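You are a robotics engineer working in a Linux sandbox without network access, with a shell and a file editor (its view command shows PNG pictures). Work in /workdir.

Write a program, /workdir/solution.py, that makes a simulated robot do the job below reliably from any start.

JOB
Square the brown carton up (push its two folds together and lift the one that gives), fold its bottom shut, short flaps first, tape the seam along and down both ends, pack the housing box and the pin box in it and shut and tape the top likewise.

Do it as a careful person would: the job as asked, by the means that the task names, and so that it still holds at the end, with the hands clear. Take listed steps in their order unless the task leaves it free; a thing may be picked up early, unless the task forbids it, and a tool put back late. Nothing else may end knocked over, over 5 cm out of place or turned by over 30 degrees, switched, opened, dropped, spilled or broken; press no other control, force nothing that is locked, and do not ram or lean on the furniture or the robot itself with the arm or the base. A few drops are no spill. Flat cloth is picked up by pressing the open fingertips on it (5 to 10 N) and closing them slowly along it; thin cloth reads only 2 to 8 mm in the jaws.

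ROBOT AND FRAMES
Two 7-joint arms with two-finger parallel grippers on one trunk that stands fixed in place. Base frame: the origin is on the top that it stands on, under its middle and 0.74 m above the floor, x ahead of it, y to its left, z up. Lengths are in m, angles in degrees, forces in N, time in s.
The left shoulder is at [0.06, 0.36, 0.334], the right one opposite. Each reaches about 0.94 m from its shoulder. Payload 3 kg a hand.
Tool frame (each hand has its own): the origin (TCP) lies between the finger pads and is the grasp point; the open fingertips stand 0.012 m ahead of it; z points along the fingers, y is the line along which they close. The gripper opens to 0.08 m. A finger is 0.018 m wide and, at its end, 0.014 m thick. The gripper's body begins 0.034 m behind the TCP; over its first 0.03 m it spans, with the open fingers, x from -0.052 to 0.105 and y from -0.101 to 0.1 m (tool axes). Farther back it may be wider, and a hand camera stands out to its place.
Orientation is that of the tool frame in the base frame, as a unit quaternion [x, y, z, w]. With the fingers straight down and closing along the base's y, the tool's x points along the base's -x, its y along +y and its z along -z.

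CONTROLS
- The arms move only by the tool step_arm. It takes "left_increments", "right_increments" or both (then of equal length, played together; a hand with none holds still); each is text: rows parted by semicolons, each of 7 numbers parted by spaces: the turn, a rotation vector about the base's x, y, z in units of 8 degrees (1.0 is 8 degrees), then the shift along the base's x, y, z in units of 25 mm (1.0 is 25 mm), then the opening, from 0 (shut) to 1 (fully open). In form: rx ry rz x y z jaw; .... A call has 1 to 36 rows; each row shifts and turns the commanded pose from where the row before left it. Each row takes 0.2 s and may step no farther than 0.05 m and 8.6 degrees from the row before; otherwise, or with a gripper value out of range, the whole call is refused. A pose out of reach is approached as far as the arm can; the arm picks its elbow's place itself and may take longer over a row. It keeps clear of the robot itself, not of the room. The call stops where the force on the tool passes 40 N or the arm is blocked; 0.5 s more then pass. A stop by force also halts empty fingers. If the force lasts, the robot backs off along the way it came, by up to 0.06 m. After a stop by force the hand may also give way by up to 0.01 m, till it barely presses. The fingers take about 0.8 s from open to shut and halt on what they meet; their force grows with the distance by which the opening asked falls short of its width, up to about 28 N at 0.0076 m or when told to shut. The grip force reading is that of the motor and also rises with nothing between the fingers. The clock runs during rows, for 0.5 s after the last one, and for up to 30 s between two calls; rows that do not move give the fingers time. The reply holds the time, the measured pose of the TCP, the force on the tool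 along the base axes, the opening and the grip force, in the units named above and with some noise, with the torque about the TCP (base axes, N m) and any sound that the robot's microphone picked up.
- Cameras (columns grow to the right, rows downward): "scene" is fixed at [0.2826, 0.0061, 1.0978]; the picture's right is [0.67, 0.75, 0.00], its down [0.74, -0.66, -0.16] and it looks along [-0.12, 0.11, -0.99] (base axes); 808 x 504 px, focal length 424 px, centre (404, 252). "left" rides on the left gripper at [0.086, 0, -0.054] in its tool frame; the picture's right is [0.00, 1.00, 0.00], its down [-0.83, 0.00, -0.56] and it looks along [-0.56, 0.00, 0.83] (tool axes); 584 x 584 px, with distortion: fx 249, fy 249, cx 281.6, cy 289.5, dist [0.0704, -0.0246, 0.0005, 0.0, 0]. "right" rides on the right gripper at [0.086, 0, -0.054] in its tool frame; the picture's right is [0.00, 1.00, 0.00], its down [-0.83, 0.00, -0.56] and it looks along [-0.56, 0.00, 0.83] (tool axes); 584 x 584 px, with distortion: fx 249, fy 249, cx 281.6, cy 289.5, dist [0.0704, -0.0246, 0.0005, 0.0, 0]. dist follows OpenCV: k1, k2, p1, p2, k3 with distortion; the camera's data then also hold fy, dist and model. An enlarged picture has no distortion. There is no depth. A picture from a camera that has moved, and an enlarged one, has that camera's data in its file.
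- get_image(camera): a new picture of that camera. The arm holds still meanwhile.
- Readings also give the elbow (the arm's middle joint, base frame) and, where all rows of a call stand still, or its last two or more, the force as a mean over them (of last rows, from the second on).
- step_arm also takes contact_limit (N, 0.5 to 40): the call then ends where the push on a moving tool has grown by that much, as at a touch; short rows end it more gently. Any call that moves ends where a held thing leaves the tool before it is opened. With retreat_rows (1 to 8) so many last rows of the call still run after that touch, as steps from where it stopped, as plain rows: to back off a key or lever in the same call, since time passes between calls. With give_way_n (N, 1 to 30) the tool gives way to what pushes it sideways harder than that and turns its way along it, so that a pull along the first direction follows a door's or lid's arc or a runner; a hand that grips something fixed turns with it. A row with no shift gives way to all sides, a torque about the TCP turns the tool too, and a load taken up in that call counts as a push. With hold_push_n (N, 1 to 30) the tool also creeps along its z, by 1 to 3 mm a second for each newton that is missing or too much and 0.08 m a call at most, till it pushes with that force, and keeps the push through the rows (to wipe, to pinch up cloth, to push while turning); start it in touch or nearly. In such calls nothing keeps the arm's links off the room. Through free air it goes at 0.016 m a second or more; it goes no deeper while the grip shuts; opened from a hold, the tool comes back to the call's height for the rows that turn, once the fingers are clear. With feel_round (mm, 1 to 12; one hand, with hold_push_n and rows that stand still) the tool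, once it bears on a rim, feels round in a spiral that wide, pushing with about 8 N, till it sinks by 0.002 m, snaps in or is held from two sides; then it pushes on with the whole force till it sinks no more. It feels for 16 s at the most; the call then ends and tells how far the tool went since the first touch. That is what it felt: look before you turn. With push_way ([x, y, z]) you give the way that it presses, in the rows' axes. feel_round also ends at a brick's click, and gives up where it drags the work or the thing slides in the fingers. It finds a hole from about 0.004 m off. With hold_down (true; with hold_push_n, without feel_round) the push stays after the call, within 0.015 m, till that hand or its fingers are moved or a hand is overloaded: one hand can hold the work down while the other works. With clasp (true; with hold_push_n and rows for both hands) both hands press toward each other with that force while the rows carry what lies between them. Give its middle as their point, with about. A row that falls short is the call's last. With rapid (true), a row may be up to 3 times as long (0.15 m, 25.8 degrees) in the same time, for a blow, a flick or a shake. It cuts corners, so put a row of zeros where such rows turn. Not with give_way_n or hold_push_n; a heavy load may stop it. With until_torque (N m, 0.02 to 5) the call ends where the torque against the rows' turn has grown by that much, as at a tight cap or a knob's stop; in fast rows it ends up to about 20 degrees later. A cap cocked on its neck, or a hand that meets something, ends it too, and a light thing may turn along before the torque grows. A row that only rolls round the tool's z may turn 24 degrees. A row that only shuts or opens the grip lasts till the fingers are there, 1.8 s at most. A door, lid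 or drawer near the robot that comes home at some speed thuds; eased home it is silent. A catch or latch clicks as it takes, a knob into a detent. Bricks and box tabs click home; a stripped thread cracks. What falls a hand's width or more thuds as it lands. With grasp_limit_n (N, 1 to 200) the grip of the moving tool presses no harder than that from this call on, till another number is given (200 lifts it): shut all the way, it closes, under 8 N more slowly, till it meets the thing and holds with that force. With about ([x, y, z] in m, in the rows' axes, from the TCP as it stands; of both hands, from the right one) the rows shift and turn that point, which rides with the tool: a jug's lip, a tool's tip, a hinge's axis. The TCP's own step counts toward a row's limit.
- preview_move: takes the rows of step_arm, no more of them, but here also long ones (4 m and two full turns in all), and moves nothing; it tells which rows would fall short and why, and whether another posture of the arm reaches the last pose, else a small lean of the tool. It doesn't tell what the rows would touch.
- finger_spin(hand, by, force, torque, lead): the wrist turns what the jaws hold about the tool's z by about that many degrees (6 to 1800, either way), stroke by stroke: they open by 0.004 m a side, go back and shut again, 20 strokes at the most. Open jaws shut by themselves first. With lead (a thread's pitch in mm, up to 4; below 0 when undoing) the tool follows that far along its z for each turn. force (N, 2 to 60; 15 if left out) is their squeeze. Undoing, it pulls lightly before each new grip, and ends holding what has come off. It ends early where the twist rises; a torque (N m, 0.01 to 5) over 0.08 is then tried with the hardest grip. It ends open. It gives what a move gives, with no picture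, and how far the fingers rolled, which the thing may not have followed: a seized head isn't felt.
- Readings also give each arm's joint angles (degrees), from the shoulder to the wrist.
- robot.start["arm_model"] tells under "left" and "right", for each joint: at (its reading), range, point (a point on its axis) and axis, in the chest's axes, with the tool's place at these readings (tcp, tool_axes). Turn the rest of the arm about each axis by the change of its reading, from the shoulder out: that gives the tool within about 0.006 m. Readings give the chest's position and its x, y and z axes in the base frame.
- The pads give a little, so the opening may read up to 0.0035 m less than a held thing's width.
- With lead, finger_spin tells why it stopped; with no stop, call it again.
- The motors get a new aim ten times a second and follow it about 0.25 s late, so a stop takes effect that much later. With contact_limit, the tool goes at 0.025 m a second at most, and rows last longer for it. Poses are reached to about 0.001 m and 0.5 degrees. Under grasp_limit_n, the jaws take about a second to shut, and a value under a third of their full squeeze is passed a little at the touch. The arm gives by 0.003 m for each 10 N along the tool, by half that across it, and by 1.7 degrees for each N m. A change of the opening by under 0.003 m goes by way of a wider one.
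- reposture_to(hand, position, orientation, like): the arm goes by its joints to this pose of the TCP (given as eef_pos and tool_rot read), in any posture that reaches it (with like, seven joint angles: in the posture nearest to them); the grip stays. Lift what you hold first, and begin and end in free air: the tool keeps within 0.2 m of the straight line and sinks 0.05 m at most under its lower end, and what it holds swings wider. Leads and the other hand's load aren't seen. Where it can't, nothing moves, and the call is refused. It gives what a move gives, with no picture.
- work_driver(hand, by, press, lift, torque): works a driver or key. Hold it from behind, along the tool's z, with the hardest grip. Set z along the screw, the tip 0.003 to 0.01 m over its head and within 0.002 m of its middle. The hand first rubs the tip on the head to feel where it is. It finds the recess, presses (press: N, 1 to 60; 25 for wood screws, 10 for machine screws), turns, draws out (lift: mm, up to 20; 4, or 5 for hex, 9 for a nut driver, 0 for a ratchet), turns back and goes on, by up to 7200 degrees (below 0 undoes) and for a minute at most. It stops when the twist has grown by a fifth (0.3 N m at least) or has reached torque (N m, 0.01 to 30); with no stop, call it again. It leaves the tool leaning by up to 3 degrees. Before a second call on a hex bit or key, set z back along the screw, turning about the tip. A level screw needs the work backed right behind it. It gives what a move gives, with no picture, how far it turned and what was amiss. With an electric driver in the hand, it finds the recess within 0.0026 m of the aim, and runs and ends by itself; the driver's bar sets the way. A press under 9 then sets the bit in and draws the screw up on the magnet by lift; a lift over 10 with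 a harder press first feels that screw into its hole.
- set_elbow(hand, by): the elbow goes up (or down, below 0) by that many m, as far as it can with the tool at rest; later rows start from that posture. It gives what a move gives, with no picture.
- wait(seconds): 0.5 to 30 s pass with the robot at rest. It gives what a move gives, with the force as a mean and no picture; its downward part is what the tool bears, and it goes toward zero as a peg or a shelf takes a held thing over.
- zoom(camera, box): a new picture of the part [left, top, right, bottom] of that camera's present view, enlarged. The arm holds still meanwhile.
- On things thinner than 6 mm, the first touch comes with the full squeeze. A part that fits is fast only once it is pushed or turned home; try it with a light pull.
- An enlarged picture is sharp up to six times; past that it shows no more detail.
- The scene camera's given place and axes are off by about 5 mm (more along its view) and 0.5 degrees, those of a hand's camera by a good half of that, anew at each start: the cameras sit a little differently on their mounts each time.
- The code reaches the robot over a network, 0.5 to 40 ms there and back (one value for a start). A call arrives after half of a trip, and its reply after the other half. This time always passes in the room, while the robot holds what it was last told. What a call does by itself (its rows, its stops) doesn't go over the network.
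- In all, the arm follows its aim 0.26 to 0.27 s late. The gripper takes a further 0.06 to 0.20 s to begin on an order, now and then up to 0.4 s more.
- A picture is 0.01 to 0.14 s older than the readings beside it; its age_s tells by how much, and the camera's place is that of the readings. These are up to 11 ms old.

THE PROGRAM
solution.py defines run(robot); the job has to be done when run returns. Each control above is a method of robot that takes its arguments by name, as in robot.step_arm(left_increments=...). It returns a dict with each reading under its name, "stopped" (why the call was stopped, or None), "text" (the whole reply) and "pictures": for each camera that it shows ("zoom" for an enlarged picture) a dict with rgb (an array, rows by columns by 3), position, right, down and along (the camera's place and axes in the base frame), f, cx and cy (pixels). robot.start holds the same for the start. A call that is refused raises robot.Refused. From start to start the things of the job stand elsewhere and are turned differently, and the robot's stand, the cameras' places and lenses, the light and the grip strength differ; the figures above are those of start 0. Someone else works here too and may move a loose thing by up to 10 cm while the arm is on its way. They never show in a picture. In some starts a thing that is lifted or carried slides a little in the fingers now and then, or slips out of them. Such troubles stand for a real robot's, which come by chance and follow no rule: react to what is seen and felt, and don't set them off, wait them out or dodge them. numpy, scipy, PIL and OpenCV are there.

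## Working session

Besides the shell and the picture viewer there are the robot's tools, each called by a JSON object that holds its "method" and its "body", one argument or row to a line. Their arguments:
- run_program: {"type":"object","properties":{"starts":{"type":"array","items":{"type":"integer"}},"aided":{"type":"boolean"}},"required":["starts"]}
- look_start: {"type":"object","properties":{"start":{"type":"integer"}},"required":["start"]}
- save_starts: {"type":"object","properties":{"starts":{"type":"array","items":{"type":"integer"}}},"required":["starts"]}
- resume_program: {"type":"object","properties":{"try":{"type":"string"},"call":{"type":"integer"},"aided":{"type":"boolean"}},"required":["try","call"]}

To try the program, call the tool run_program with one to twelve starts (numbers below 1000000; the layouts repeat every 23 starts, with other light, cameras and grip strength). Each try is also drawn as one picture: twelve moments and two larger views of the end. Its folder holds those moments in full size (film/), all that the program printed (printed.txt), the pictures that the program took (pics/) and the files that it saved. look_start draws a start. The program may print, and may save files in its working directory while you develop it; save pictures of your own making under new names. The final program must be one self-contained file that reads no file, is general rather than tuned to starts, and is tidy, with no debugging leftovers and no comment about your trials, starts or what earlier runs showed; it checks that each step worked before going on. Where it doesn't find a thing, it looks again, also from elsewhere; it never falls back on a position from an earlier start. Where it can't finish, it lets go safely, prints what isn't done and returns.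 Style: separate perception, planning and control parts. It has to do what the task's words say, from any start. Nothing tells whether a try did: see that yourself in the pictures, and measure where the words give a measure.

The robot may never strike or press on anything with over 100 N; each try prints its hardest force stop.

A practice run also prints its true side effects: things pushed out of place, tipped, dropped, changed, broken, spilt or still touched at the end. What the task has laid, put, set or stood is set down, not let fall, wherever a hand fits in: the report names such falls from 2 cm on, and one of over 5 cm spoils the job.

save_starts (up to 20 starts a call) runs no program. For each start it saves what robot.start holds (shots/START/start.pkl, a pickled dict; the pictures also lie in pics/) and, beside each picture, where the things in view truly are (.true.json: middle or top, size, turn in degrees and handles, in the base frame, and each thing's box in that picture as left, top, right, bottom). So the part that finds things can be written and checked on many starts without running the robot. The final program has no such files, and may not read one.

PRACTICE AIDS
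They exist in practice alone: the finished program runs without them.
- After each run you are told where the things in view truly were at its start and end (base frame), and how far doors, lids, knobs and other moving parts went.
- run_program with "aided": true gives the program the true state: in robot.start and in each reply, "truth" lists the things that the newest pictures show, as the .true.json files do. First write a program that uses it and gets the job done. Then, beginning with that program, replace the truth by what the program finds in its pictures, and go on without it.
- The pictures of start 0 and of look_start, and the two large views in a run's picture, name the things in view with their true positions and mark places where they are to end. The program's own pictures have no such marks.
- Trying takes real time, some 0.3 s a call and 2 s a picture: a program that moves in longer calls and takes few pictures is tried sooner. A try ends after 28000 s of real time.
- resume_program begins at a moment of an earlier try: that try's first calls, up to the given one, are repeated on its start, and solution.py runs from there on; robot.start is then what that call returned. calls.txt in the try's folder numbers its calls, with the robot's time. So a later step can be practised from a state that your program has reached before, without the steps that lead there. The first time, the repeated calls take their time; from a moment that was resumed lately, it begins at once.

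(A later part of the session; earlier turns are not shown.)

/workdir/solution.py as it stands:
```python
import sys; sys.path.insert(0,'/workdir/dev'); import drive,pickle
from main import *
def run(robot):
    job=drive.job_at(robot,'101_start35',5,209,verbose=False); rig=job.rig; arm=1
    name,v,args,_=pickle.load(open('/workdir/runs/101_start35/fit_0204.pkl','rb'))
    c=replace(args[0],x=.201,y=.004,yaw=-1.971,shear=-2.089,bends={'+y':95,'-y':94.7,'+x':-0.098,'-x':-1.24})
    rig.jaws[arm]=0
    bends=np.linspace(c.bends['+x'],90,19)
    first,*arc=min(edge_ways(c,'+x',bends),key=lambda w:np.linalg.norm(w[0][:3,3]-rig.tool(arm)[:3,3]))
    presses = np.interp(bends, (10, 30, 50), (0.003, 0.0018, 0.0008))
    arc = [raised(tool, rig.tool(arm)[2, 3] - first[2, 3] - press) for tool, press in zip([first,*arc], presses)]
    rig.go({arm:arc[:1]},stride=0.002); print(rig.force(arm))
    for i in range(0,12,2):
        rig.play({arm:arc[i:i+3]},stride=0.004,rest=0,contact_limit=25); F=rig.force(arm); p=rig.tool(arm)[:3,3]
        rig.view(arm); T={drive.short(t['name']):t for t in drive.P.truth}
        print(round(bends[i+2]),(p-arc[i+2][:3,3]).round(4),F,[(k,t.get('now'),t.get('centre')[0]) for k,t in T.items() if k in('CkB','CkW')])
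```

```bash
cd /workdir; cat src/h_job.py
```

```text
# ======================================================================================
# The job: its steps
# ======================================================================================

WORK_X = 0.2                             # the carton is worked on here, between the arms and clear of the post
ASIDE = {"housing box": (0.25, 0.268), "pin box": (0.265, 0.367)}      # on the side away from the gun
TAPING_PLACES = ((0.2, 0.05, 2), (0.19, 0.05, -2.5), (0.18, 0.024, -2.2))     # x, y toward the gun's side, and yaw
OVERBEND = 136                           # the walls keep square once they have been this far
PINCH = 0.011                            # the jaws' aim as they crease a short flap
HOLD = 11                                # N with which the free hand holds the carton for the tape
TEAR = 0.17                              # tape that is drawn out this far parts


class Job:
    """Each step begins from what the bench knows, so it can be taken up again after a trouble."""

    def __init__(self, robot):
        self.rig = Rig(robot)
        self.room, self.bench = self.rig.room, Bench(self.rig)
        self.gun_home = None             # where the gun belongs, while it is away from there
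        self.gun_room = 0.4              # the least score of a grip at which the gun is not slid to a better place
        self.stack = {}                  # the heights of the boxes in the carton

    @property
    def side(self):
        return self.bench.side

    @property
    def carton(self):
        return self.bench.carton

    def steps(self):
        return [("look the table over", self.survey),
                ("set the boxes aside", self.park_boxes),
                ("square the carton up", self.square_up),
                ("stand it bottom up", self.stand_up),
                ("fold the bottom's short flaps", self.fold_short_flaps),
                ("fold the bottom's long flaps", self.fold_long_flaps),
                ("tape the bottom", self.tape),
                ("turn the carton upright", self.turn_upright),
                ("pack the boxes", self.pack_boxes),
                ("fold the top's short flaps", self.fold_short_flaps),
                ("fold the top's long flaps", self.fold_long_flaps),
                ("tape the top", self.tape)]

    def do(self):
        steps = self.steps()
        while steps and self.attempt(*steps[0]):
            del steps[0]
        with suppress(Trouble):
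            self.rig.rest(LEFT, RIGHT)
        print("Not done: " + "; ".join(name for name, _ in steps) + "." if steps else "The carton is packed and taped.")

    def attempt(self, name, step):
        for _ in range(8):
            try:
                step()
                return True
            except Trouble as trouble:
                print(f"While trying to {name}: {trouble}.")
                self.let_go()
        return False

    def let_go(self):
        """Opens the hands a little and lifts them clear. The tape gun is put back first."""
        rig = self.rig
        if self.holds_gun():
            with suppress(Trouble):
                self.break_off()
        free = [-self.side] if self.holds_gun() else list(ARM_NAME)
        for arm in free:
            self.room.loads[arm] = NO_LOAD
            with suppress(Trouble):
                if rig.opening(arm) > 0.004:
                    rig.set_jaws({arm: min(max(rig.opening(arm) + 0.012, 0.06), JAW_SPAN)})
                if rig.tool(arm)[2, 3] < 0.3:
                    rig.shift(arm, Z * min(0.32 - rig.tool(arm)[2, 3], 0.18), stride=0.01, exact=False)
        for arm in free:
            with suppress(Trouble):
                rig.rest(arm)

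    def survey(self):
        self.rig.go({arm: [raised(self.rig.tool(arm), max(0.48 - self.rig.tool(arm)[2, 3], 0))] for arm in ARM_NAME},
                    stride=0.04, exact=False)
        self.rig.rest(LEFT, RIGHT)
        self.bench.survey()
        for arm in (-self.side, self.side):
            if arm not in self.rig.corrections:
                self.bench.true_camera(arm)

    def drag(self, arm, way, force=6, reach=0.02):
        """Follows a drag way with the fingertips pressed on the thing."""
        rig = self.rig
        if rig.go({arm: [way[0], raised(way[1], 0.012)]}, stride=0.01, contact_limit=10) or not rig.feel(arm, -Z * reach):
            raise Trouble("the fingertips did not find what they were to drag")
        rig.bear(arm, -Z, force)
        rig.bear(arm, -Z, force, way[1:-1], rest=1, stride=0.01, swing=2.5)
        rig.shift(arm, way[-1][:3, 3] - way[-2][:3, 3])

    # ---- the boxes

    def aside(self, name):
        return mirrored(flat_pose(*ASIDE[name], 0), -self.side)

    def astray(self, name):
        return np.linalg.norm(difference(self.bench.frames[name], self.aside(name))[0])

    def park_boxes(self):
        for name in sorted(BOX_SIZE, key=lambda name: -self.bench.frames[name][0, 3]):
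            if self.astray(name) > 0.01:
                self.carry_box(name, self.aside(name), 0.045)

    def keep_boxes_aside(self):
        """Makes sure of the room beside the carton before the hands work low down there."""
        self.bench.find_boxes(-self.side, np.mean([self.aside(name)[:2, 3] for name in BOX_SIZE], 0))
        for name in [*BOX_SIZE] * 2:
            if self.astray(name) > 0.025:
                self.slide_box(name, self.aside(name))
        self.rig.rest(self.side)

    def pack_boxes(self):
        bench = self.bench
        for name in sorted(set(BOX_SIZE) - set(self.stack), key=lambda name: bench.sizes[name][2]):
            floor = BOARD + sum(self.stack.values())
            for _ in range(3):
                if bench.packed(name, floor):
                    break
                self.rig.rest(-self.side)
                self.carry_box(name, raised(self.carton.frame, floor), self.carton.middle + OPEN_END + 0.015, narrow=True)
            else:
                raise Trouble(f"the {name} does not lie in the carton's middle")
            self.stack[name] = bench.sizes[name][2]

    def reach_box(self, name, goal, height, narrow):
        """Brings the hand over a box and returns the way to carry it. Where the hand has no room, room is made first."""
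        bench, arm, touch = self.bench, self.side, (name, "table") + (CARTON, *self.stack) * narrow

        def grip_ways(frame):
            return box_ways(frame, bench.sizes[name], goal, height, narrow)

        for _ in range(5):
            if best_score(self.room, arm, grip_ways(bench.frames[name]), touch) > 0.08:
                self.rig.set_jaws({arm: JAW_SPAN - 0.004})
                if way := bench.approach(arm, name, grip_ways, touch):
                    return way
            elif narrow:
                box = max(set(BOX_SIZE) - set(self.stack), key=self.astray)
                self.slide_box(box, self.aside(box))
            else:
                self.slide_box(name, flat_pose(WORK_X, np.clip(bench.frames[name][1, 3], -0.15, 0.15), 0))
        raise Trouble(f"the {name} is out of reach")

    def slide_box(self, name, place):
        def ways(frame):
            return slide_ways(frame, bench.sizes[name], place)

        bench, arm, touch = self.bench, self.side, (name, "table")
        self.rig.rest(-arm)
        if best_score(self.room, arm, ways(bench.frames[name]), touch) > 0 and (way := bench.approach(arm, name, ways, touch)):
            self.rig.set_jaws({arm: 0})
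            self.drag(arm, way)
            bench.put(name, moved(bench.frames[name], way[-2][:3, 3] - way[1][:3, 3]))

    def carry_box(self, name, goal, height, narrow=False):
        rig, arm = self.rig, self.side
        above, pick, lifted, over, put, away = self.reach_box(name, goal, height, narrow)
        width = self.bench.sizes[name][1]
        rig.go({arm: [above, raised(pick, 0.055)]})
        if rig.go({arm: [pick]}, stride=0.005, contact_limit=6):
            raise Trouble(f"a finger met something beside the {name}")
        rig.set_jaws({arm: 0}, rest=6)
        if abs(rig.opening(arm) + 0.002 - width) > 0.005:
            raise Trouble(f"the fingers missed the {name}")
        try:
            self.set_down(arm, [lifted, over, raised(put, HOVER)])
        except Blocked:
            self.set_down(arm, [raised(rig.tool(arm), lifted[2, 3] - rig.tool(arm)[2, 3]), lifted, raised(pick, HOVER)])
            raise
        rig.set_jaws({arm: width + 0.01})
        self.bench.put(name, goal)
        rig.go({arm: [raised(put, 0.03), away]}, stride=0.012)

    def set_down(self, arm, way):
        """Takes what the hand holds along a way, and lowers it at the end till it stands."""
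        self.rig.go({arm: way}, stride=0.015)
        if not self.rig.feel(arm, -Z * (HOVER + 0.012)):
            raise Blocked("a held thing found no ground")

    # ---- squaring up

    def square_up(self):
        self.keep_boxes_aside()
        if self.bench.tube is None or self.bench.find_tube() < 25:
            self.draw_flat_carton()
        if self.bench.opening < 78:
            self.raise_walls(self.bench.opening)
            self.rig.rest(self.side)
            self.bench.find_tube()
        if abs(self.bench.opening - 90) > 12:
            raise Trouble("the carton does not stay square")

    def draw_flat_carton(self):
        side, arm, bench = self.side, -self.side, self.bench
        goal, to_tube = flat_pose(WORK_X + 0.005, side * (WIDTH / 2 - 0.055), 0), pose(-Y * side * WIDTH / 2)
        frame = bench.look_at(arm, CARTON) if bench.tube is None else bench.tube @ np.linalg.inv(to_tube)
        for tries in range(5):
            if steps_between(frame, goal, 0.008 + 0.002 * tries, 2 + tries / 2) == 1:
                return bench.put_tube(frame @ to_tube, 2)
            if steps_between(frame, goal, 0.045, 35) == 1:
                self.align_flat_carton([frame, goal])
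            else:
                frames = [frame, flat_pose(WORK_X, 0.6 * frame[1, 3] + 0.4 * goal[1, 3], 0), goal]
                presses = [press_pose(x, -side * y, 3 * BOARD, yaw)
                           for x in (0, 0.05) for y in (0.05, 0.11) for yaw in range(0, 360, 90)]
                way = self.rig.begin(arm, [drag_way(press, frames) for press in presses], (CARTON, "table"))
                self.rig.set_jaws({arm: JAW_SPAN})
                self.drag(arm, way)
            bench.put(CARTON, goal)
            frame = bench.look_at(arm, CARTON)
        raise Trouble("the flat carton does not come to the middle")

    def align_flat_carton(self, frames):
        """One hand can draw the flat carton along, but it takes two to turn it."""
        rig = self.rig
        ways = rig.begin_both({arm: align_ways(arm, self.side, frames) for arm in ARM_NAME}, (CARTON, "table"))
        rig.set_jaws(dict.fromkeys(ARM_NAME, 0))
        rig.go({arm: [raised(way[1], 0.012)] for arm, way in ways.items()}, stride=0.01, contact_limit=10)
        if not all(rig.feel(arm, -Z * 0.024, force=5) for arm in ARM_NAME):
            raise Trouble("the fingertips did not find the flat carton")
        rig.play({arm: [raised(way[1], 0.002), *way[1:]] for arm, way in ways.items()}, stride=0.006)
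        rig.rest(self.side)

    def raise_walls(self, first):
        """Pushes the two folds together and lifts the one that gives, from an opening to past square."""
        rig, side = self.rig, self.side
        tube = moved(self.bench.tube, -side * slid(first))

        def ways(*stations):
            return {arm: [tube @ mirrored(hand(*station), side) for station in stations]
                    for arm, hand in ((-side, stop_pose), (side, lift_pose))}

        openings = [first] + [opening for opening in (5, 10, 20, *range(30, 70, 5), 70, 80, 93) if opening > first]
        plan = ways((first, -0.015), *((opening, 0) for opening in openings))
        plan[side] += ways((110, 0), (OVERBEND, 0))[side]
        rig.begin_both({arm: [[raised(way[0], 0.05), *way]] for arm, way in plan.items()}, (CARTON, "table"))
        rig.set_jaws({-side: 0.06, side: 0})
        if rig.go({arm: way[:1] for arm, way in plan.items()}, stride=0.005, contact_limit=8):
            raise Trouble("a hand came down on the carton")
        squeeze, needed = 0.002, 21 if first < 25 else 2
        rig.go(ways((first, squeeze)), stride=0.004, rest=3)
        while (force := side * rig.force(side)[1]) < needed:
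            if squeeze > 0.016:
                raise Trouble("the hands found no carton between them")
            step = np.clip((needed + 3 - force) / 5000, 0.0005, 0.003)
            rig.play(ways((first, squeeze), (first, squeeze + step)), rest=3)
            squeeze += step
        eased = np.diff(np.interp(openings, (5, 10, 20, 30, 40, 50), (0, 0.0005, 0.002, 0.004, 0.004, 0.002)))
        for start, end, ease in zip(openings, openings[1:], eased):
            step = np.clip((8 - force) / 2500, -0.002, 0.002) * (start >= 30) - ease
            rig.play(ways((start, squeeze), (end, squeeze + step)), stride=0.005, rest=3)
            squeeze, force = squeeze + step, side * rig.force(side)[1]
            if end == 30 and force > 25:
                raise Trouble("the fold does not give")
        self.bench.put_tube(moved(tube, side * slid(90)), 90)
        rig.bear(side, rig.tool(side)[:3, 2], 20, rest=14, hold_down=True)      # till the hand's body lies on the upper wall
        if rig.tool(side)[2, 3] < WIDTH - 0.02:
            raise Trouble("the fold slipped off the fingertips")
        rig.go({-side: [moved(rig.tool(-side), -side * Y * 0.01), moved(rig.tool(-side), -side * Y * 0.035 + Z * 0.02)]}, stride=0.005)
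        rig.rest(-side)
        arc = ways(*((opening, 0) for opening in np.linspace(93, OVERBEND, 7)))[side]
        rig.bear(side, -Z, 20, arc[:3], rest=1, stride=0.005)
        rig.bear(side, -Z, 12, arc[2:], rest=45, stride=0.005)
        rig.play({side: [arc[-1], *(raised(tool, 0.008) for tool in arc[::-1]), raised(arc[0], 0.05)]}, stride=0.004)

    # ---- turning it over

    def clasp(self, stations):
        """Takes the carton between the fingertips through stations (centre, roll, lean, lean_to)."""
        rig = self.rig

        def off(arm, station):
            return raised(clasp_pose(arm, *station, gap=0.016), 0.012)

        ways = {arm: [clasp_pose(arm, *station) for station in stations] for arm in ARM_NAME}
        self.keep_boxes_aside()
        rig.set_jaws(dict.fromkeys(ARM_NAME, 0))
        rig.begin_both({arm: [[off(arm, stations[0]), *way, off(arm, stations[-1])]] for arm, way in ways.items()}, (CARTON,))
        if rig.go({arm: [clasp_pose(arm, *stations[0], gap=gap) for gap in (0.008, 0.002)] for arm in ARM_NAME},
                  stride=0.004, contact_limit=15):
            raise Trouble("a hand met something beside the carton")
        rig.go({arm: [] for arm in ARM_NAME}, rest=10, clasp=True, hold_push_n=10)
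        span = [left[1, 3] - right[1, 3] for left, right in ((rig.tool(LEFT), rig.tool(RIGHT)), (ways[LEFT][0], ways[RIGHT][0]))]
        if abs(span[0] - span[1]) > 0.012:
< truncated lines 294-312 >
...h.find_carton()

    def shift_carton(self, goal, slack=1):
        """Slides the standing carton to a place, with light fingertips on its long flaps. These give, so the hand turns too far."""
        rig, arm = self.rig, -self.side
        for tries in range(6):
            carton, near = self.carton, slack + tries / 3
            if steps_between(carton.frame, goal, 0.004 * near, 1.5 * near) == 1:
                return
            above = 0.045 * cos(carton.bends["+x"]) / sin(carton.bends["+x"])
            presses = [press_pose(0, 0, carton.top + above, yaw) for yaw in (0, 180)]
            frames = [carton.frame, goal @ flat_pose(0, 0, np.clip(2 * (yaw_of(goal) - carton.yaw), -5 - tries, 5 + tries)), goal]
            way = rig.begin(arm, [drag_way(press, frames) for press in presses], (CARTON,))
            rig.set_jaws({arm: JAW_SPAN})
            self.drag(arm, way, force=5, reach=0.02 + above)
            self.bench.put_carton(replace(carton, x=goal[0, 3], y=goal[1, 3], yaw=yaw_of(goal)))
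            self.bench.find_carton()
        raise Trouble("the carton does not come to its place")

    def turn_upright(self):
        below = 0.019
        if self.carton.middle > UPRIGHT_MIDDLE:
            self.bench.find_carton()
            self.shift_carton(flat_pose(WORK_X, 0, 0))
            start, air = raised(self.carton.frame, self.carton.middle - below), pose((0.235, 0, 0.18))
            end = pose((WORK_X, 0, SHUT_END + 0.0015 + below))
            self.clasp([(start, 176, 27, 9), (raised(start, 0.025), 176, 27, 9)]
                       + [(air, roll, 27, 9) for roll in np.linspace(176, -18, 21)]
                       + [(raised(end, 0.03), -18, 27, 20), (end, -18, 27, 20)])
            self.bench.put_carton(Carton(WORK_X, 0, 0, UPRIGHT_MIDDLE))
        self.bench.find_carton()

    # ---- the flaps

    def fold_short_flaps(self):
        """Each is folded by the arm from the other side, which has more room there."""
        for arm in (-self.side, self.side):
            flap = "+y" if arm == RIGHT else "-y"
            if self.carton.bends[flap] < 80:
                self.bench.find_carton([flap], arm)
                if self.carton.bends[flap] < FOLDED:
                    self.fold_flap(arm, flap)
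                self.crease_flap(arm, flap)

    def fold_long_flaps(self):
        self.fold_short_flaps()
        self.bench.find_carton(LONG_FLAPS)
        for flap in LONG_FLAPS:
            if self.carton.bends[flap] < FOLDED:
                self.fold_flap(-self.side, flap)

    def fold_flap(self, arm, flap):
        """Leads a flap down to level by its edge. It springs half way back."""
        rig, bends = self.rig, np.linspace(self.carton.bends[flap], 90, 19)
        ways = [[raised(way[0], 0.03), *way] for way in edge_ways(self.carton, flap, bends)]
        _, first, *arc = rig.begin(arm, ways, (CARTON,))
        rig.set_jaws({arm: 0})
        rig.go({arm: [raised(first, 0.006)]}, stride=0.01)
        if not rig.feel(arm, -Z * 0.013, force=2, stride=0.001):
            raise Trouble("the fingertips missed a flap's edge")
        presses = np.interp(bends, (10, 30, 50), (0.003, 0.0018, 0.0008))      # a steep flap follows only by friction
        pressed, *arc = [raised(tool, rig.tool(arm)[2, 3] - first[2, 3] - press) for tool, press in zip([first, *arc], presses)]
        rig.go({arm: [pressed]}, stride=0.002)
        if rig.play({arm: [pressed, *arc]}, stride=0.004, rest=3, contact_limit=25):
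            if flap in LONG_FLAPS:
                self.bench.put_carton(replace(self.carton, bends={**self.carton.bends, **dict.fromkeys(SHORT_FLAPS, 75)}))
            raise Trouble("a flap is in the way of another")
        rig.go({arm: [*arc[:6:-2], raised(arc[7], 0.05)]}, stride=0.008)
        self.bench.put_carton(replace(self.carton, bends={**self.carton.bends, flap: SPRUNG}))
        self.bench.find_carton([flap], arm)
        if self.carton.bends[flap] < FOLDED:
            raise Trouble("a flap did not follow the fingertips")

    def crease_flap(self, arm, flap):
        """Pinches a short flap against its wall, so that it stays down by itself."""
        rig = self.rig
        way = rig.begin(arm, [[raised(way[0], 0.04), *way] for way in crease_ways(self.carton, flap)], (CARTON,))
        rig.set_jaws({arm: CREASE_JAWS})
        if rig.go({arm: way}, stride=0.005, contact_limit=20):
            raise Trouble("a finger met the carton's rim")
        spring = rig.force(arm)[2]
        for jaws, rest in ((0.05, 3), (0.03, 3), (PINCH, 4), (PINCH, 8), (0.03, 2), (0.05, 2), (CREASE_JAWS, 2)):
            with suppress(Slipped):      # the flap glides along the finger that bends it
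                rig.set_jaws({arm: jaws}, rest)
            spring = max(spring, rig.force(arm)[2])
        rig.go({arm: [way[-3], way[-5], raised(way[-5], 0.1)]}, stride=0.008)
        if spring < 1.3:
            raise Trouble("a short flap escaped the pinch")
        self.bench.put_carton(replace(self.carton, bends={**self.carton.bends, flap: CREASED}))

    # ---- the tape

    def tape(self):
        if self.gun_home is not None:
            self.take_gun()
            self.return_gun()
        self.bench.find_carton(LONG_FLAPS)
        least = min(self.carton.bends[flap] for flap in LONG_FLAPS)
        if least > 80 and self.bench.taped():
            return
        if least < FOLDED:
            self.fold_long_flaps()
        plan = self.bring_to_tape()
        self.hold_shut(plan.holder)
        self.take_gun()
        self.run_tape(plan)
        self.return_gun()
        if not self.bench.taped():
            raise Trouble("the tape does not lie along the seam and down both ends")

    def bring_to_tape(self):
        """Slides the carton to where the arms have most room to tape it, and returns the plan for that."""
        def rating(place):
            plans = [plan_taping(self.room, self.side, replace(place, yaw=place.yaw + by), gun_grip()) for by in (-1.2, 1.2)]
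            return min(plan.score if plan else -1 for plan in plans)

        self.rig.rest(self.side)
        goal = max((replace(self.carton, x=x, y=y * self.side, yaw=yaw, shear=0) for x, y, yaw in TAPING_PLACES), key=rating)
        for slack in (1, 0.4):
            self.shift_carton(goal.frame, slack)
            plan = plan_taping(self.room, self.side, self.carton, gun_grip())
            if plan and plan.score > 0:
                return plan
        raise Trouble("the arms have no room to tape")

    def hold_shut(self, option):
        """The free hand shuts the long flaps and keeps them so. Its fingers close as the flaps' edges near each other."""
        rig, arm = self.rig, -self.side
        _, above, *way = option.way
        rig.travel(arm, option.path[0])
        rig.set_jaws({arm: JAW_SPAN})
        rig.go({arm: [above]}, stride=0.01)
        for tool, (aside, _) in zip(way, hold_spots()):
            rig.jaws[arm] = min(2 * aside / abs(tool[:3, 1] @ self.carton.frame[:3, 0]), JAW_SPAN)
            with suppress(Slipped):
                rig.go({arm: [raised(tool, 0.002)]}, stride=0.003, rest=0, contact_limit=30)
        rig.bear(arm, -Z, HOLD, rest=16, hold_down=True)
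        if not -0.008 < rig.tool(arm)[2, 3] - way[-1][2, 3] < 0.003:
            raise Trouble("the long flaps do not shut")

    def back_up(self, way):
        """The free hand presses on the shut carton, so that the gun cannot take that along."""
        rig, arm = self.rig, -self.side
        rig.set_jaws({arm: 0.05})
        rig.go({arm: [raised(way[-1], 0.015)]}, stride=0.01)
        if not rig.feel(arm, -Z * 0.025):
            raise Trouble("the fingertips did not find the carton")
        rig.bear(arm, -Z, HOLD, rest=12, hold_down=True)

    def release(self, way):
        self.rig.go({-self.side: [raised(way[-1], 0.012), way[0]]}, stride=0.008, exact=False)
        self.rig.rest(-self.side)

    def run_tape(self, plan):
        """Rolls the gun up one end, along the seam and down the other end, and tips it to cut."""
        rig, arm = self.rig, self.side
        legs, along = tape_legs(self.carton, gun_grip()), self.carton.frame[:3, 1]
        push = np.interp(rig.grip(arm), (20, 34), (6, 8.5))      # in a weak grip, a full push twists the gun

        def roll(leg, direction, settle=12, **manner):
            rig.bear(arm, direction, push, rest=settle)
            rig.bear(arm, direction, push, legs[leg], **{"rest": 1, "stride": 0.003, "swing": 2, **manner})

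        @contextmanager
        def unrolling(rips):
            before = len(rig.sounds)
            yield
            if len(rig.sounds) < before + rips or "snap" in rig.sounds[before:]:
                raise Trouble("the tape does not come off the roll as it should")

        rig.travel(arm, plan.gun.path[0])
        rig.go({arm: legs["near"]}, stride=0.005)
        with unrolling(2):
            self.meet_wall(-along)
            roll("up", -along)
        with unrolling(1):
            rig.play({arm: legs["over"]}, stride=0.003)
            roll("lock", -Z)
        self.bench.put_carton(self.carton.shut)
        self.release(plan.holder.way)
        with unrolling(6):
            roll("along", -Z, stride=0.004)
        rig.travel(-arm, plan.backstop.path[0])
        self.back_up(plan.backstop.way)
        roll("end", -Z)
        rig.play({arm: legs["round"]}, stride=0.003)
        legs = self.tack()
        roll("down", along, settle=2, stride=0.002)
        roll("cut", along, rest=6, swing=1.5)
        if self.tape_runs():
            raise Trouble("the tape was not cut")
        rig.play({arm: legs["away"]}, stride=0.005)
        with suppress(Blocked):
            self.release(plan.backstop.way)

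    def tack(self):
        """Presses the roller on the last wall till the tape takes, and returns the legs that lead on from there.

        A weak grip lets the gun twist before that. The hand makes up for it as far as its arm has room.
        """
        rig, arm, along = self.rig, self.side, self.carton.frame[:3, 1]
        spare = next((twist for twist in range(15, 4, -1)
                      if rig.onward(arm, [tape_legs(self.carton, gun_grip(twist + 1))["down"]], (CARTON,))), 4)
        runs = [tape_legs(self.carton, gun_grip(twist), LAST_SLOPE - max(twist - spare, 0)) for twist in range(19)]
        heard, taken = len(rig.sounds), 0
        self.meet_wall(along)
        for before, legs in zip(runs, runs[1:]):
            rig.play({arm: [before["down"][0], legs["down"][0]]}, rest=2)
            taken += "rip" in rig.sounds[heard:]
            if taken > 3 or -rig.force(arm) @ along > 5.5:
                break
        return legs

    def meet_wall(self, direction):
        if not self.rig.feel(self.side, direction * 0.025):
            raise Trouble("the roller found no wall")

    def tape_runs(self):
        """Whether tape joins the gun to the carton: it rips as it comes off the roll, and snaps as it parts."""
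        return self.rig.sounds[-1:] == ["rip"]

    def break_off(self):
        """Draws the gun away till its tape parts, while the free hand holds the carton, and puts it back."""
        rig, arm, carton = self.rig, self.side, self.carton
        roller = carry_points(np.linalg.inv(carton.frame) @ rig.tool(arm) @ np.linalg.inv(gun_grip()), ROLLER)
        outward = np.sign(roller[1]) * Y
        if np.all(np.abs(roller) < (WIDTH / 2, LENGTH / 2 + 0.05, carton.top + 0.04)):
            rig.shift(arm, outward * 0.012 + Z * 0.012, stride=0.004, exact=False)
        if self.tape_runs():
            with suppress(Trouble):
                if rig.tool(-arm)[2, 3] > carton.top + 0.04:
                    self.back_up(rig.begin(-arm, backstop_ways(carton) + hold_ways(carton), (CARTON,)))
                rig.bear(-arm, -Z, HOLD, hold_down=True)
            pulls = [[moved(rig.tool(arm), TEAR * pull / np.linalg.norm(pull))] for pull in (Z + X, Z, Z + outward, Z + X + outward)]
            rig.go({arm: rig.onward(arm, pulls, (CARTON,)) or pulls[0]}, stride=0.005, exact=False)
        if rig.tool(-arm)[2, 3] < carton.top + 0.06:
            rig.shift(-arm, Z * 0.07, stride=0.006, exact=False)
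        rig.rest(-arm)
        self.return_gun()

    def holds_gun(self):
        return self.gun_home is not None and GUN not in self.room.blocks and 0.012 < self.rig.opening(self.side) < 0.045

    def free_gun(self):
        """Looks at the gun, and slides it a little if it lies too near the arm's foot to be gripped."""
        def score(frame):
            return best_score(self.room, arm, [gun_way(frame)], touch)

        rig, arm, touch = self.rig, self.side, (GUN, "table")
        for _ in range(3):
            frame = self.bench.look_at(arm, GUN)
            if score(frame) > self.gun_room:
                return frame
            self.gun_room, outward = 0.12, np.r_[frame[:2, 3] - (SHOULDER[0], -arm * SHOULDER[1]), 0]
            spots = {by: moved(frame, outward / np.linalg.norm(outward) * by) for by in (0.015, 0.022, 0.029, 0.04, 0.06, 0.09)}
            spot = next((spot for by, spot in spots.items() if score(spot) > (0.6 if by < 0.025 else 0.3)), None)
            if spot is None:
                continue
            presses = [press_pose(*ROLL[:2], 2 * GUN_HALF_THICKNESS, yaw, lean, X) for yaw in (0, 90, 180) for lean in (15, 35)]
            way = rig.begin(arm, [drag_way(press, [frame, spot], 0.03) for press in presses], touch)
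            rig.set_jaws({arm: 0})
            self.drag(arm, way, force=8)
            self.bench.put(GUN, spot)
        raise Trouble("the tape gun is out of reach")

    def take_gun(self):
        if self.holds_gun():
            return
        rig, arm, frame = self.rig, self.side, self.free_gun()
        above, pick = rig.begin(arm, [gun_way(frame)], (GUN, "table"))
        rig.jaws[arm] = 0.06
        rig.go({arm: [above]}, rest=4)
        if rig.go({arm: [raised(pick, 0.005)]}, stride=0.005, contact_limit=6):
            raise Trouble("a finger met something beside the tape gun's handle")
        if not rig.feel(arm, -Z * 0.013, force=3, stride=0.001):
            raise Trouble("the hand did not come down on the tape gun's handle")
        rig.set_jaws({arm: 0}, rest=8)
        if not 0.017 < rig.opening(arm) < 0.025:
            raise Trouble("the fingers missed the tape gun's handle")
        if self.gun_home is None:
            self.gun_home = frame
        self.room.blocks.pop(GUN)
        self.room.loads[arm] = gun_load(gun_grip())
        rig.go({arm: [above]}, stride=0.01, exact=False)

    def return_gun(self):
        rig, arm = self.rig, self.side
        _, home = rig.begin(arm, [gun_way(self.gun_home)], ("table",))
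        self.set_down(arm, [raised(home, HOVER)])
        rig.set_jaws({arm: 0.06}, rest=6)
        self.room.loads[arm] = NO_LOAD
        self.bench.put(GUN, self.gun_home)
        self.gun_home = None
        rig.shift(arm, Z * 0.05)
        rig.rest(arm)


def run(robot):
    Job(robot).do()
```

```bash
cd /workdir; sed -n 290,315p src/h_job.py; cat src/g_bench.py
```

```text
            raise Trouble("a hand met something beside the carton")
        rig.go({arm: [] for arm in ARM_NAME}, rest=10, clasp=True, hold_push_n=10)
        span = [left[1, 3] - right[1, 3] for left, right in ((rig.tool(LEFT), rig.tool(RIGHT)), (ways[LEFT][0], ways[RIGHT][0]))]
        if abs(span[0] - span[1]) > 0.012:
            raise Trouble("the hands found no carton between them")
        rig.play(ways, stride=0.01, clasp=True, hold_push_n=10)
        rig.go({arm: [moved(rig.tool(arm), arm * Y * 0.008), moved(rig.tool(arm), arm * Y * 0.018 + Z * 0.012)]
                for arm in ARM_NAME}, stride=0.004)

    def stand_up(self):
        if not self.carton:
            start, air, end = raised(self.bench.tube, WIDTH / 2 + BOARD), pose((0.235, 0, 0.19)), pose((WORK_X, 0, OPEN_END))
            roll = 97 * self.side
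            try:
                self.clasp([(start, 0, 26, 8), (raised(start, 0.03), 0, 26, 8)]
                           + [(air, part, 26, 8) for part in np.linspace(0, roll, 11)]
                           + [(raised(end, 0.02), roll, 26, 8), (end, roll, 26, 8)])
            except Trouble:
                self.let_go()
                self.bench.find_tube()
                raise
            self.bench.put_carton(Carton(WORK_X, 0, 0, OPEN_END))
        self.bench.find_carton()

    def shift_carton(self, goal, slack=1):
        """Slides the standing carton to a place, with light fingertips on its long flaps. These give, so the hand turns too far."""
# ======================================================================================
# The job: keeping track of the things
# ======================================================================================

GUN_EXTENT = cuboid((-0.154, -0.063, 0), (0.154, 0.063, 2 * GUN_HALF_THICKNESS))
FLAT_EXTENT = cuboid((-OPEN_END, -(LENGTH + WIDTH) / 2, 0), (OPEN_END, (LENGTH + WIDTH) / 2, 3 * BOARD))


class Bench:
    """Knows where the things are, and looks for them."""

    def __init__(self, rig):
        self.rig, self.room = rig, rig.room
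        self.frames = {}                 # of the boxes, the gun and the flat carton
        self.sizes = dict(BOX_SIZE)      # as each box lies
        self.side = None                 # of the fold that gives; the tape gun lies there too
        self.tube, self.opening = None, 0.0
        self.carton = None

    def put(self, name, frame):
        extent = {GUN: GUN_EXTENT, CARTON: FLAT_EXTENT}[name] if name not in self.sizes else box_shape(self.sizes[name])[0]
        self.frames[name] = frame
        self.room.blocks[name] = [Block.around(frame, extent)]

    def put_tube(self, frame, opening):
        self.tube, self.opening = frame, opening
        self.room.blocks[CARTON] = [Block.around(frame, tube_shape(opening, self.side)[0])]

    def put_carton(self, carton):
        self.carton = carton
        self.room.blocks[CARTON] = [Block.around(*board) for board in carton.boards()]

    def view_from(self, arm, tools):
        self.rig.begin(arm, [[tool] for tool in tools])
        return self.rig.view(arm)

    def view_over(self, arm, place, height, every=45):
        sides = [turn(Z, yaw) @ X for yaw in range(0, 360, every)]
        return self.view_from(arm, [hand_down(vec(*place[:2], height) + 0.02 * side, side) for side in sides])

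    def overviews(self, arm):
        """A view ahead, and one over the arm's own side of the table."""
        return [self.view_from(arm, [hand_down((0.32, arm * 0.13, 0.52), -X)]),
                self.view_from(arm, [hand_down((0.27, arm * 0.36, 0.48), X)])]

    # ---- what lies on the table

    def pick_out(self, name, views, floor=0.0):
        """Notes where a thing is if one of the views shows it well, and tells whether one does."""
        def best(find, *details):
            return max((find(view, *details) for view in views), key=lambda m: m.agreement * m.visible)

        if name in self.sizes:
            lies = [best(find_box, BOX_COLOUR[name], BOX_SIZE[name][order], floor) for order in ([0, 1, 2], [0, 2, 1], [1, 2, 0])]
            match = max(lies, key=lambda m: m.agreement * min(m.visible, 0.6) + 0.08 * (m.size[2] == self.sizes[name][2]))
        else:
            match = best(find_gun if name == GUN else find_flat_carton)
        if not match.good(0.6):
            return False
        if name in self.sizes:
            self.sizes[name] = match.size
        self.put(name, raised(flat_pose(*match.values), floor))
        return True

    def search(self, name):
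        """Looks for a thing from place after place."""
        self.rig.rest(LEFT, RIGHT)
        if self.pick_out(name, [self.rig.view()]):
            return
        for arm in ARM_NAME:
            for place in ((0.2, 0), (0.25, arm * 0.3), (0.2, arm * 0.6), (0, arm * 0.6), (0.45, arm * 0.3)):
                if self.pick_out(name, [self.view_over(arm, place, 0.47)]):
                    return
            self.rig.rest(arm)
        raise Trouble(f"the {name} is nowhere to be seen")

    def survey(self):
        views = [view for arm in ARM_NAME for view in self.overviews(arm)]
        if leaflet := find_leaflet(views[::2]):
            frame, first, last = leaflet
            self.room.blocks["leaflet"] = [Block.around(frame, cuboid((-0.008, first, 0), (0.05, last, LEAFLET_HEIGHT)))]
        for name in (*BOX_SIZE, GUN, CARTON):
            if not self.pick_out(name, views):
                self.search(name)
        self.side = LEFT if sum(giving_side(view, self.frames[CARTON]) for view in views) > 0 else RIGHT

    def true_camera(self, arm):
        """Looks at a box with the hand turned one way and the opposite way. The box lies half way between."""
        name = min(BOX_SIZE, key=lambda name: np.linalg.norm(self.frames[name][:2, 3] - (0.25, 0)))
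        self.rig.rest(-arm)
        for _ in range(3):
            box, seen = self.frames[name][:3, 3], []
            places = [box + part * (vec(0.3, 0, 0) - box) for part in (0.3, 0.6)]
            ways = [[hand_down(place + Z * 0.3, turn(Z, yaw + by) @ (place - box)) for by in (-90, 0, 90)][::order]
                    for place in places for yaw in (0, 180) for order in (1, -1)]
            for part in np.array_split(self.rig.begin(arm, ways), [1]):
                self.rig.go({arm: part}, swing=8, rest=3)
                view = self.rig.view(arm)
                if not self.pick_out(name, [view]):
                    self.search(name)
                    break
                seen.append(self.frames[name][:3, 3])
            if len(seen) == 2 and np.linalg.norm(seen[1] - seen[0]) < 0.035:
                self.rig.corrections[arm] = camera_correction(view, seen[1], np.mean(seen, 0))
                return
        raise Trouble(f"the {name} is not seen twice in one place")

    def look_at(self, arm, name):
        if not self.pick_out(name, [self.view_over(arm, self.frames[name][:2, 3] + (0.03, 0), 0.36)]):
            self.search(name)
        return self.frames[name]

    def find_boxes(self, arm, place):
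        view = self.view_over(arm, place, 0.45)
        for name in BOX_SIZE:
            if not self.pick_out(name, [view]):
                self.search(name)

    def approach(self, arm, name, ways_for, touch):
        """Brings a hand over a thing, looks at it from there, and returns the way for where it is.

        There is no way (None) if it is not where it was thought to be.
        """
        self.rig.begin(arm, ways_for(self.frames[name]), touch)
        view = self.rig.view(arm)
        for neighbour in set(BOX_SIZE) - {name}:
            if self.frames[neighbour][2, 3] < BOARD / 2:
                self.pick_out(neighbour, [view])
        if not self.pick_out(name, [view], self.frames[name][2, 3]):
            hidden = steps_between(self.frames[name], self.look_at(arm, name), 0.01, 10) == 1
            return self.rig.begin(arm, ways_for(self.frames[name]), touch) if hidden else None
        here = self.rig.tool(arm)
        return self.rig.onward(arm, [way for way in ways_for(self.frames[name]) if steps_between(here, way[0], 0.025, 12) == 1], touch)

    # ---- the carton

    def find_tube(self):
        """Looks at the carton on its long wall, and tells how far it is open."""
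        arm, middle = -self.side, carry_points(self.tube, tube_shape(self.opening, self.side)[0].mean(0))
        for height in (0.39, 0.5):
            tools = [hand_down((x, middle[1] + y, height), X) for x in (0.33, 0.37) for y in (0, arm * 0.04)]
            match = fit_tube(self.view_from(arm, tools), self.tube, self.side, self.opening)
            if match.good():
                self.put_tube(flat_pose(*match.values[:3]), match.values[3])
                return self.opening
        raise Trouble("the carton is not to be seen")

    def find_carton(self, doubts=(), arm=None):
        """Looks at the standing carton from above, and returns the view. Long flaps in doubt are not viewed edge on."""
        arm, every = arm or -self.side, 180 if set(doubts) & set(LONG_FLAPS) else 45
        self.rig.rest(-arm)
        for above in (0.17, 0.28):
            view = self.view_over(arm, (self.carton.x, self.carton.y), self.carton.middle + OPEN_END + above, every)
            carton, match = fit_carton(view, self.carton, doubts)
            if match.good():
                self.put_carton(carton)
                return view
        raise Trouble("the carton is not to be seen")

    def packed(self, name, floor):
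        """Whether a box lies in the carton's middle, clear of where the short flaps swing."""
        view, carton = self.find_carton(), self.carton
        match = find_box(view, BOX_COLOUR[name], self.sizes[name], floor)
        frame = raised(flat_pose(*match.values), floor)
        corners = carry_points(np.linalg.inv(carton.frame) @ frame, box_shape(self.sizes[name])[0])
        reach = np.abs(corners).max(0)
        if match.good(0.5, 0.4) and reach[0] < WIDTH / 2 + 0.015 and reach[1] < LENGTH / 2:
            self.put(name, frame)
            return reach[1] < LENGTH / 2 - FLAP + 0.008
        return False

    def taped(self):
        """Whether tape lies along the whole seam and down both ends."""
        if not seam_taped(self.find_carton(), self.carton):
            return False
        for end in (self.side, -self.side):
            self.rig.rest(end)
            tools = [self.carton.frame @ hand_down((x, end * 0.15, self.carton.top + 0.08), turn(Z, yaw) @ Y * end)
                     for x in (0, 0.04) for yaw in (0, 25, -25)]
            if not end_taped(self.view_from(-end, tools), self.carton, end):
                return False
        return True
```

```bash
cd /workdir; cat dev/dry.py; cat dev/drive.py; cat dev/build.py
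```

```text
"""kinematic dry run"""
import main,pickle,sys,traceback,inspect
from sc import *
LOG=[]; PATHS=[]
def caller():
    return '/'.join(f.function for f in inspect.stack(0)[2:9][::-1] if f.filename.endswith('main.py') and f.function not in('attempt','go','shift','begin','approach','view_from'))
class Bot:
    Refused=KeyError
    def __init__(s,k): s.start=pickle.load(open(f'/workdir/shots/{k}/start.pkl','rb'))
class FRig(Rig):
    def tool(s,arm): return tool_pose(arm,s.room.joints[arm])
    def force(s,arm):
        c=caller()
        if 'square_up' in c: return vec(0,arm*22,0)
        return vec(0,0,4)
    def opening(s,arm):
        c=caller(); return 0.053 if 'box' in c else 0.022 if 'gun' in c else 0.013
    def view(s,arm=None): return None
    def _swing(s,arm,goal,most): s.room.joints[arm]=np.array(goal,float); return True
    def feel(s,arm,by,**k): s.shift(arm,np.array(by)*0.55); return True
    def bear(s,arm,d,f,way=None,**k):
        s.sounds+=['rip']*3
        if way: s.play({arm:way})
    def play(s,ways,**k):
        for arm,way in ways.items():
            T=[s.tool(arm)]
            for a,b in zip(way,way[1:]):
                sh,sp=difference(a,b); T.append(pose(T[-1][:3,3]+sh,turn(sp,1)@T[-1][:3,:3]))
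            if len(T)<2: continue
            P,e=follow(arm,s.room.joints[arm][None],subdivide(T,*FINE)); P=P[0]
            g=s.room.clearance(arm,P,('table',*s.room.blocks)).min() if len(ways)==1 else 1
            if e[0]>0.005 or joint_margin(P).min()<2 or g<0: LOG.append(f'!{caller()} err{e[0]:.3f} jm{joint_margin(P).min():.0f} gap{g:.3f}')
            s.room.joints[arm]=P[-1]; PATHS.append(P)
        return False
def truth(k):
    T=layout(k); side=1 if T['housing box']['centre'][1]<0 else -1
    F={n:fr(T[n]) for n in BOX_SIZE}
    import json,os
    G=json.load(open('/workdir/dev/layouts.json'))[str(k)]
    F[GUN]=flat_pose(*G['gun']); F[CARTON]=flat_pose(*G['flat'])
    return side,F,G.get('leaf')
def leafblock(x,y,yaw): return [Block.around(flat_pose(x,y,yaw+90)@pose((-0.0965,0,0),turn(Y,28)),cuboid((-0.008,-0.25,0),(0.05,0.25,0.3)))]
def dry(k,upto=99,first=0):
    side,F,lf=truth(k); main.Rig=FRig; job=Job(Bot(k)); b=job.bench
    def survey():
        for arm in ARM_NAME: b.overviews(arm)
        for n,f in F.items(): b.put(n,f)
        if lf: job.room.blocks['leaflet']=leafblock(*lf)
        b.side=side
    b.survey=survey; once=[1]
    def pick_out(name,*a):
        if name==CARTON and abs(b.frames[name][1,3])<0.05 and once: once.pop(); b.put(name,b.frames[name]@flat_pose(0.01,-0.01*side,yaw_of(F[CARTON])+3))
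        return True
    b.pick_out=pick_out
    main.fit_tube=lambda v,f,s,o:Match(vec(*f[:2,3],yaw_of(f),o),1,1)
    main.fit_carton=lambda v,g,d:(g,Match(0,1,1))
    main.seam_taped=main.end_taped=lambda *a:True; main.handle_end=lambda v:1; main.camera_correction=lambda *a:pose(); job.tape_runs=lambda:False
    main.find_box=lambda v,c,size,floor:(lambda f:Match(vec(*f[:2,3],yaw_of(f)),1,1))(b.frames['housing box' if c=='blue' else 'pin box'])
    def pt(*a):
        p=PT(*a)
        if p and 'rating' not in caller(): LOG.append('plan %.2f'%(p.score if p else -9)+f' x{a[2].x:.3f} g{p.gun.score:.2f} h{p.holder.score:.2f} b{p.backstop.score:.2f} '+(' | '.join(parts(replace(a[0],loads={a[1]:gun_load(a[3]),-a[1]:NO_LOAD}),m,o,(CARTON,)) for m,o in((a[1],p.gun),(-a[1],p.holder),(-a[1],p.backstop))) if p.score<0.45 else ''))
        return p
    main.plan_taping=pt
    main.print=lambda *a,**k:LOG.append('plan %.2f'%a[1]) if str(a[0])=='plan' else None
    def ranked(room,arm,found):
        r=RK(room,arm,found)
        if not r or r[0].score<0.3:
            o=r[0] if r else max(found,key=lambda o:o.score,default=None)
            LOG.append(f'{caller()} {o.score:.2f} '+parts(room,arm,o,('table',CARTON)) if o else caller()+' none')
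        return r
    main.ranked=ranked; LOG.clear(); t=time.time()
    for i,(name,step) in enumerate(job.steps()[:upto]):
        n=len(LOG)
        try: step()
        except Trouble as e: LOG.append(f'FAIL {i} {name}: {e}'); break
    print(f'== {k} side {side} {time.time()-t:.0f}s',*dict.fromkeys(LOG),sep='\n   ',flush=True)
    return job
RK=main.ranked; PT=main.plan_taping
if __name__=='__main__':
    for k in sys.argv[1].split(','): dry(int(k),int(sys.argv[2]) if len(sys.argv)>2 else 99)
    pickle.dump(np.vstack(PATHS),open(f'/tmp/paths_{sys.argv[1]}.pkl','wb'))
"""dev harness: logs, pickles the job at each stage, resumes."""
import sys,pickle,json,time,os,traceback,glob
sys.path.insert(0,'/workdir/dev')
import numpy as np, main
from main import *
np.set_printoptions(precision=4,suppress=True,linewidth=200)
class Proxy:
    def __init__(s,robot,n0=0,verbose=False):
        s._r=robot; s.n=n0; s.start=robot.start; s.Refused=robot.Refused; s.truth=robot.start.get('truth'); s.verbose=verbose; s.t=robot.start['time_s']; s.pic=0
    def __getattr__(s,name):
        f=getattr(s._r,name)
        def call(**kw):
            try: r=f(**kw)
            except s.Refused as e:
                print(f'   [{s.n}] REFUSED {name} {str(e)[:60]}',*(refusal(kw) if name=='reposture_to' else ())); raise
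            s.n+=1; s.t=r.get('time_s',s.t)
            if name in('get_image','zoom'):
                s.pic+=1
                if 'truth' in r: s.truth=r['truth']
                if kw.get('camera')=='scene': print(f'   [{s.n}|pic{s.pic}] scene',truth('carton'))
            extra=[l[:260] for l in r.get('text','').split('\n') if name in('step_arm','reposture_to','wait') and l and not l.startswith(('time_s','left_','right_','chest')) and 'so far' not in l and 'joints allow' not in l]
            if name=='step_arm' and (s.verbose or [e for e in extra if 'as much as' not in e]):
                hs=[h for h in('left','right') if h+'_increments' in kw or np.linalg.norm(r.get(h+'_contact_force',0))>8]
                print(f'   [{s.n}]',*[f"{h[0]} p{np.round(r[h+'_eef_pos'],4).tolist()} F{r[h+'_contact_force']} o{r[h+'_opening']}{' T%s'%r[h+'_wrist_torque'][0] if r[h+'_grasp_force']>15 else ''}{' M%s'%np.round(r[h+'_mean force'],1).tolist() if h+'_mean force' in r else ''}{' g%.0f'%r[h+'_grasp_force'] if r[h+'_grasp_force']>15 else ''} q{np.round(r[h+'_joint angles']).astype(int).tolist()}" for h in hs],{k:v for k,v in kw.items() if 'incr' not in k and k!='push_way'} or '',*extra)
            elif name=='reposture_to' and (hs:=[h for h in('left','right') if np.linalg.norm(r.get(h+'_contact_force',0))>8]): print(f'   [{s.n}]',*[f"{h[0]} p{np.round(r[h+'_eef_pos'],4).tolist()} F{r[h+'_contact_force']} rp" for h in hs],*extra)
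            elif extra and name!='step_arm': print(f'   [{s.n}] {name}',*extra)
            if PEEK[0] and name=='step_arm' and JOB[0].holds_gun() and abs(JOB[0].rig.tool(JOB[0].side)[1,3])<0.4: peek(s,r)
            return r
        return call
PEEK=[False]
def peek(s,r):
    job=JOB[0]; job.rig._note(r); T={}
    for c in('scene',ARM_NAME[-job.side]):
        q=s._r.get_image(camera=c); s.n+=1; T.update({t['name']:t for t in q['truth']})
    G=job.rig.tool(job.side)@np.linalg.inv(gun_grip())
    pickle.dump((G,T,job.carton),open(f'peek_{s.n:04d}.pkl','wb'))
P=None; QUIET=[False]; JOB=[None]
def refusal(kw):
    import sc
    job=JOB[0]; arm=1 if kw['hand']=='left' else -1; a=job.room.joints[arm]; b=np.array(kw['like']); o=Option(0,None,np.linspace(a,b,10))
    return kw['hand'],a.round().astype(int).tolist(),b.round().astype(int).tolist(),sc.parts(job.room,arm,o),sc.who(job.room,arm,o)
def short(n): return n.replace('brown carton','C').replace(' bottom flap','B').replace(' top flap','T').replace(' wall','W').replace('left','l').replace('right','r').replace('front','f').replace('back','k').replace(' ','')
def truth(*keys):
    if keys==('carton',):
        T={short(t['name']):t for t in P.truth or [] if 'carton' in t['name']}
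        W=[np.array(T[k]['centre']) for k in('ClW','CrW','CfW','CkW') if k in T]
        return ' '.join(f"{k[1:]}:"+(f"{t['now']:.0f}" if 'now' in t else f"{t.get('centre',t.get('top'))},{t.get('yaw')}") for k,t in sorted(T.items()))
    return ' '.join(f"{short(t['name'])}:"+(f"{t['now']:.0f}" if 'now' in t else f"{t.get('centre',t.get('top'))},{t.get('yaw')}"+(f",t{t['tilt']}" if t.get('tilt') else '')) for t in sorted(P.truth or [],key=lambda t:t['name']) if any(k in t['name'] for k in keys))
def spy(name,keys):
    f=getattr(main,name)
    def g(*a,**k):
        r=f(*a,**k); m=r[-1] if isinstance(r,tuple) else r
        if name in('fit_tube','fit_carton'):
            v=a[0]; pickle.dump((name,(v.rgb,v.frame,v.focal,v.centre,v.lens,v.blockers),a[1:],P.truth),open(f'fit_{P.n:04d}.pkl','wb'))
        if QUIET[0]: return r
        if name=='find_box': keys[:]=[{'blue':'housing','green':'pin box'}[a[1]]]
        print(f'   [{P.n}|pic{P.pic}] {name}',(f'{m.values.round(3).tolist()} a{m.agreement:.2f} v{m.visible:.2f}' if isinstance(m,Match) else f'{m.x:.4f} {m.y:.4f} {m.yaw:.2f}' if isinstance(m,Carton) else m),'|',truth(*keys)); return r
    setattr(main,name,g)
def spies():
    for n,k in (('find_box',['box']),('find_gun',['gun']),('find_flat_carton',['carton']),('fit_tube',['carton']),('fit_carton',['carton'])): spy(n,k)
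    for n in('seam_taped','end_taped'): spy(n,[])
    rk=main.ranked
    def ranked(room,arm,found):
        r=rk(room,arm,found)
        if not r or r[0].score<0.5: print(f'   [{P.n}] plan {ARM_NAME[arm]}',f'{r[0].score:.2f} {r[0].path[0].round().astype(int).tolist()}' if r else f'NONE best {max([o.score for o in found],default=-9):.2f}')
        return r
    main.ranked=ranked
def run(robot,resume=None,until=None,verbose=False,extra=None,once=True):
    global P
    spies()
    if resume:
        k,n,job=pickle.load(open(f'/workdir/runs/{resume[0]}/state_{resume[1]}.pkl','rb')); P=Proxy(robot,n,verbose); job.rig.robot=P; patch(job)
    else: k=0; P=Proxy(robot,0,verbose); job=Job(P)
    steps=job.steps(); JOB[0]=job
    try:
        for i in range(k,len(steps)+1):
            job.rig.robot=None; pickle.dump((i,P.n,job),open(f'state_{i}.pkl','wb')); job.rig.robot=P
            if i==len(steps) or i==until: print(f'== reached {i} call {P.n} t {P.t:.0f}'); break
            print(f'== {i} {steps[i][0]} call {P.n} t {P.t:.0f}'); QUIET[0]=i==0
            if once: steps[i][1]()
            elif not job.attempt(*steps[i]): print('GAVE UP'); break
        if extra: extra(job,P)
    except Exception:
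        print('FAILED',''.join(traceback.format_exc().splitlines(True)[-9:]))
def patch(job):
    job.rig.sounds=[]; job.rig.__dict__.setdefault('corrections',{}); job.__dict__.setdefault('gun_room',0.4)
def job_at(robot,tr,stage,n=0,verbose=False):
    global P
    spies()
    k,_,job=pickle.load(open(f'/workdir/runs/{tr}/state_{stage}.pkl','rb')); P=Proxy(robot,n,verbose); job.rig.robot=P; patch(job); job.rig._note(robot.start); JOB[0]=job
    return job
def quiet(robot,**k):
    out=sys.stdout; t=time.time()
    with open('log.txt','w',buffering=1) as f:
        sys.stdout=f
        try: run(robot,**{'once':False,**k})
        finally: sys.stdout=out
    L=open('log.txt').read().split('\n'); print(*[l[:170] for l in L if l.startswith(('While','GAVE','FAILED','== reached','main.','Not done')) or 'Error' in l][-12:],f'real {time.time()-t:.0f}s',sep='\n')
import glob,sys
def source(): return '\n\n'.join(open(f).read() for f in sorted(glob.glob('/workdir/src/[a-z]_*.py')))
if __name__=='__main__':
    s=source(); open('/workdir/dev/main.py','w').write(s); compile(s,'main','exec')
    if len(sys.argv)>1: open('/workdir/solution.py','w').write(s)
```

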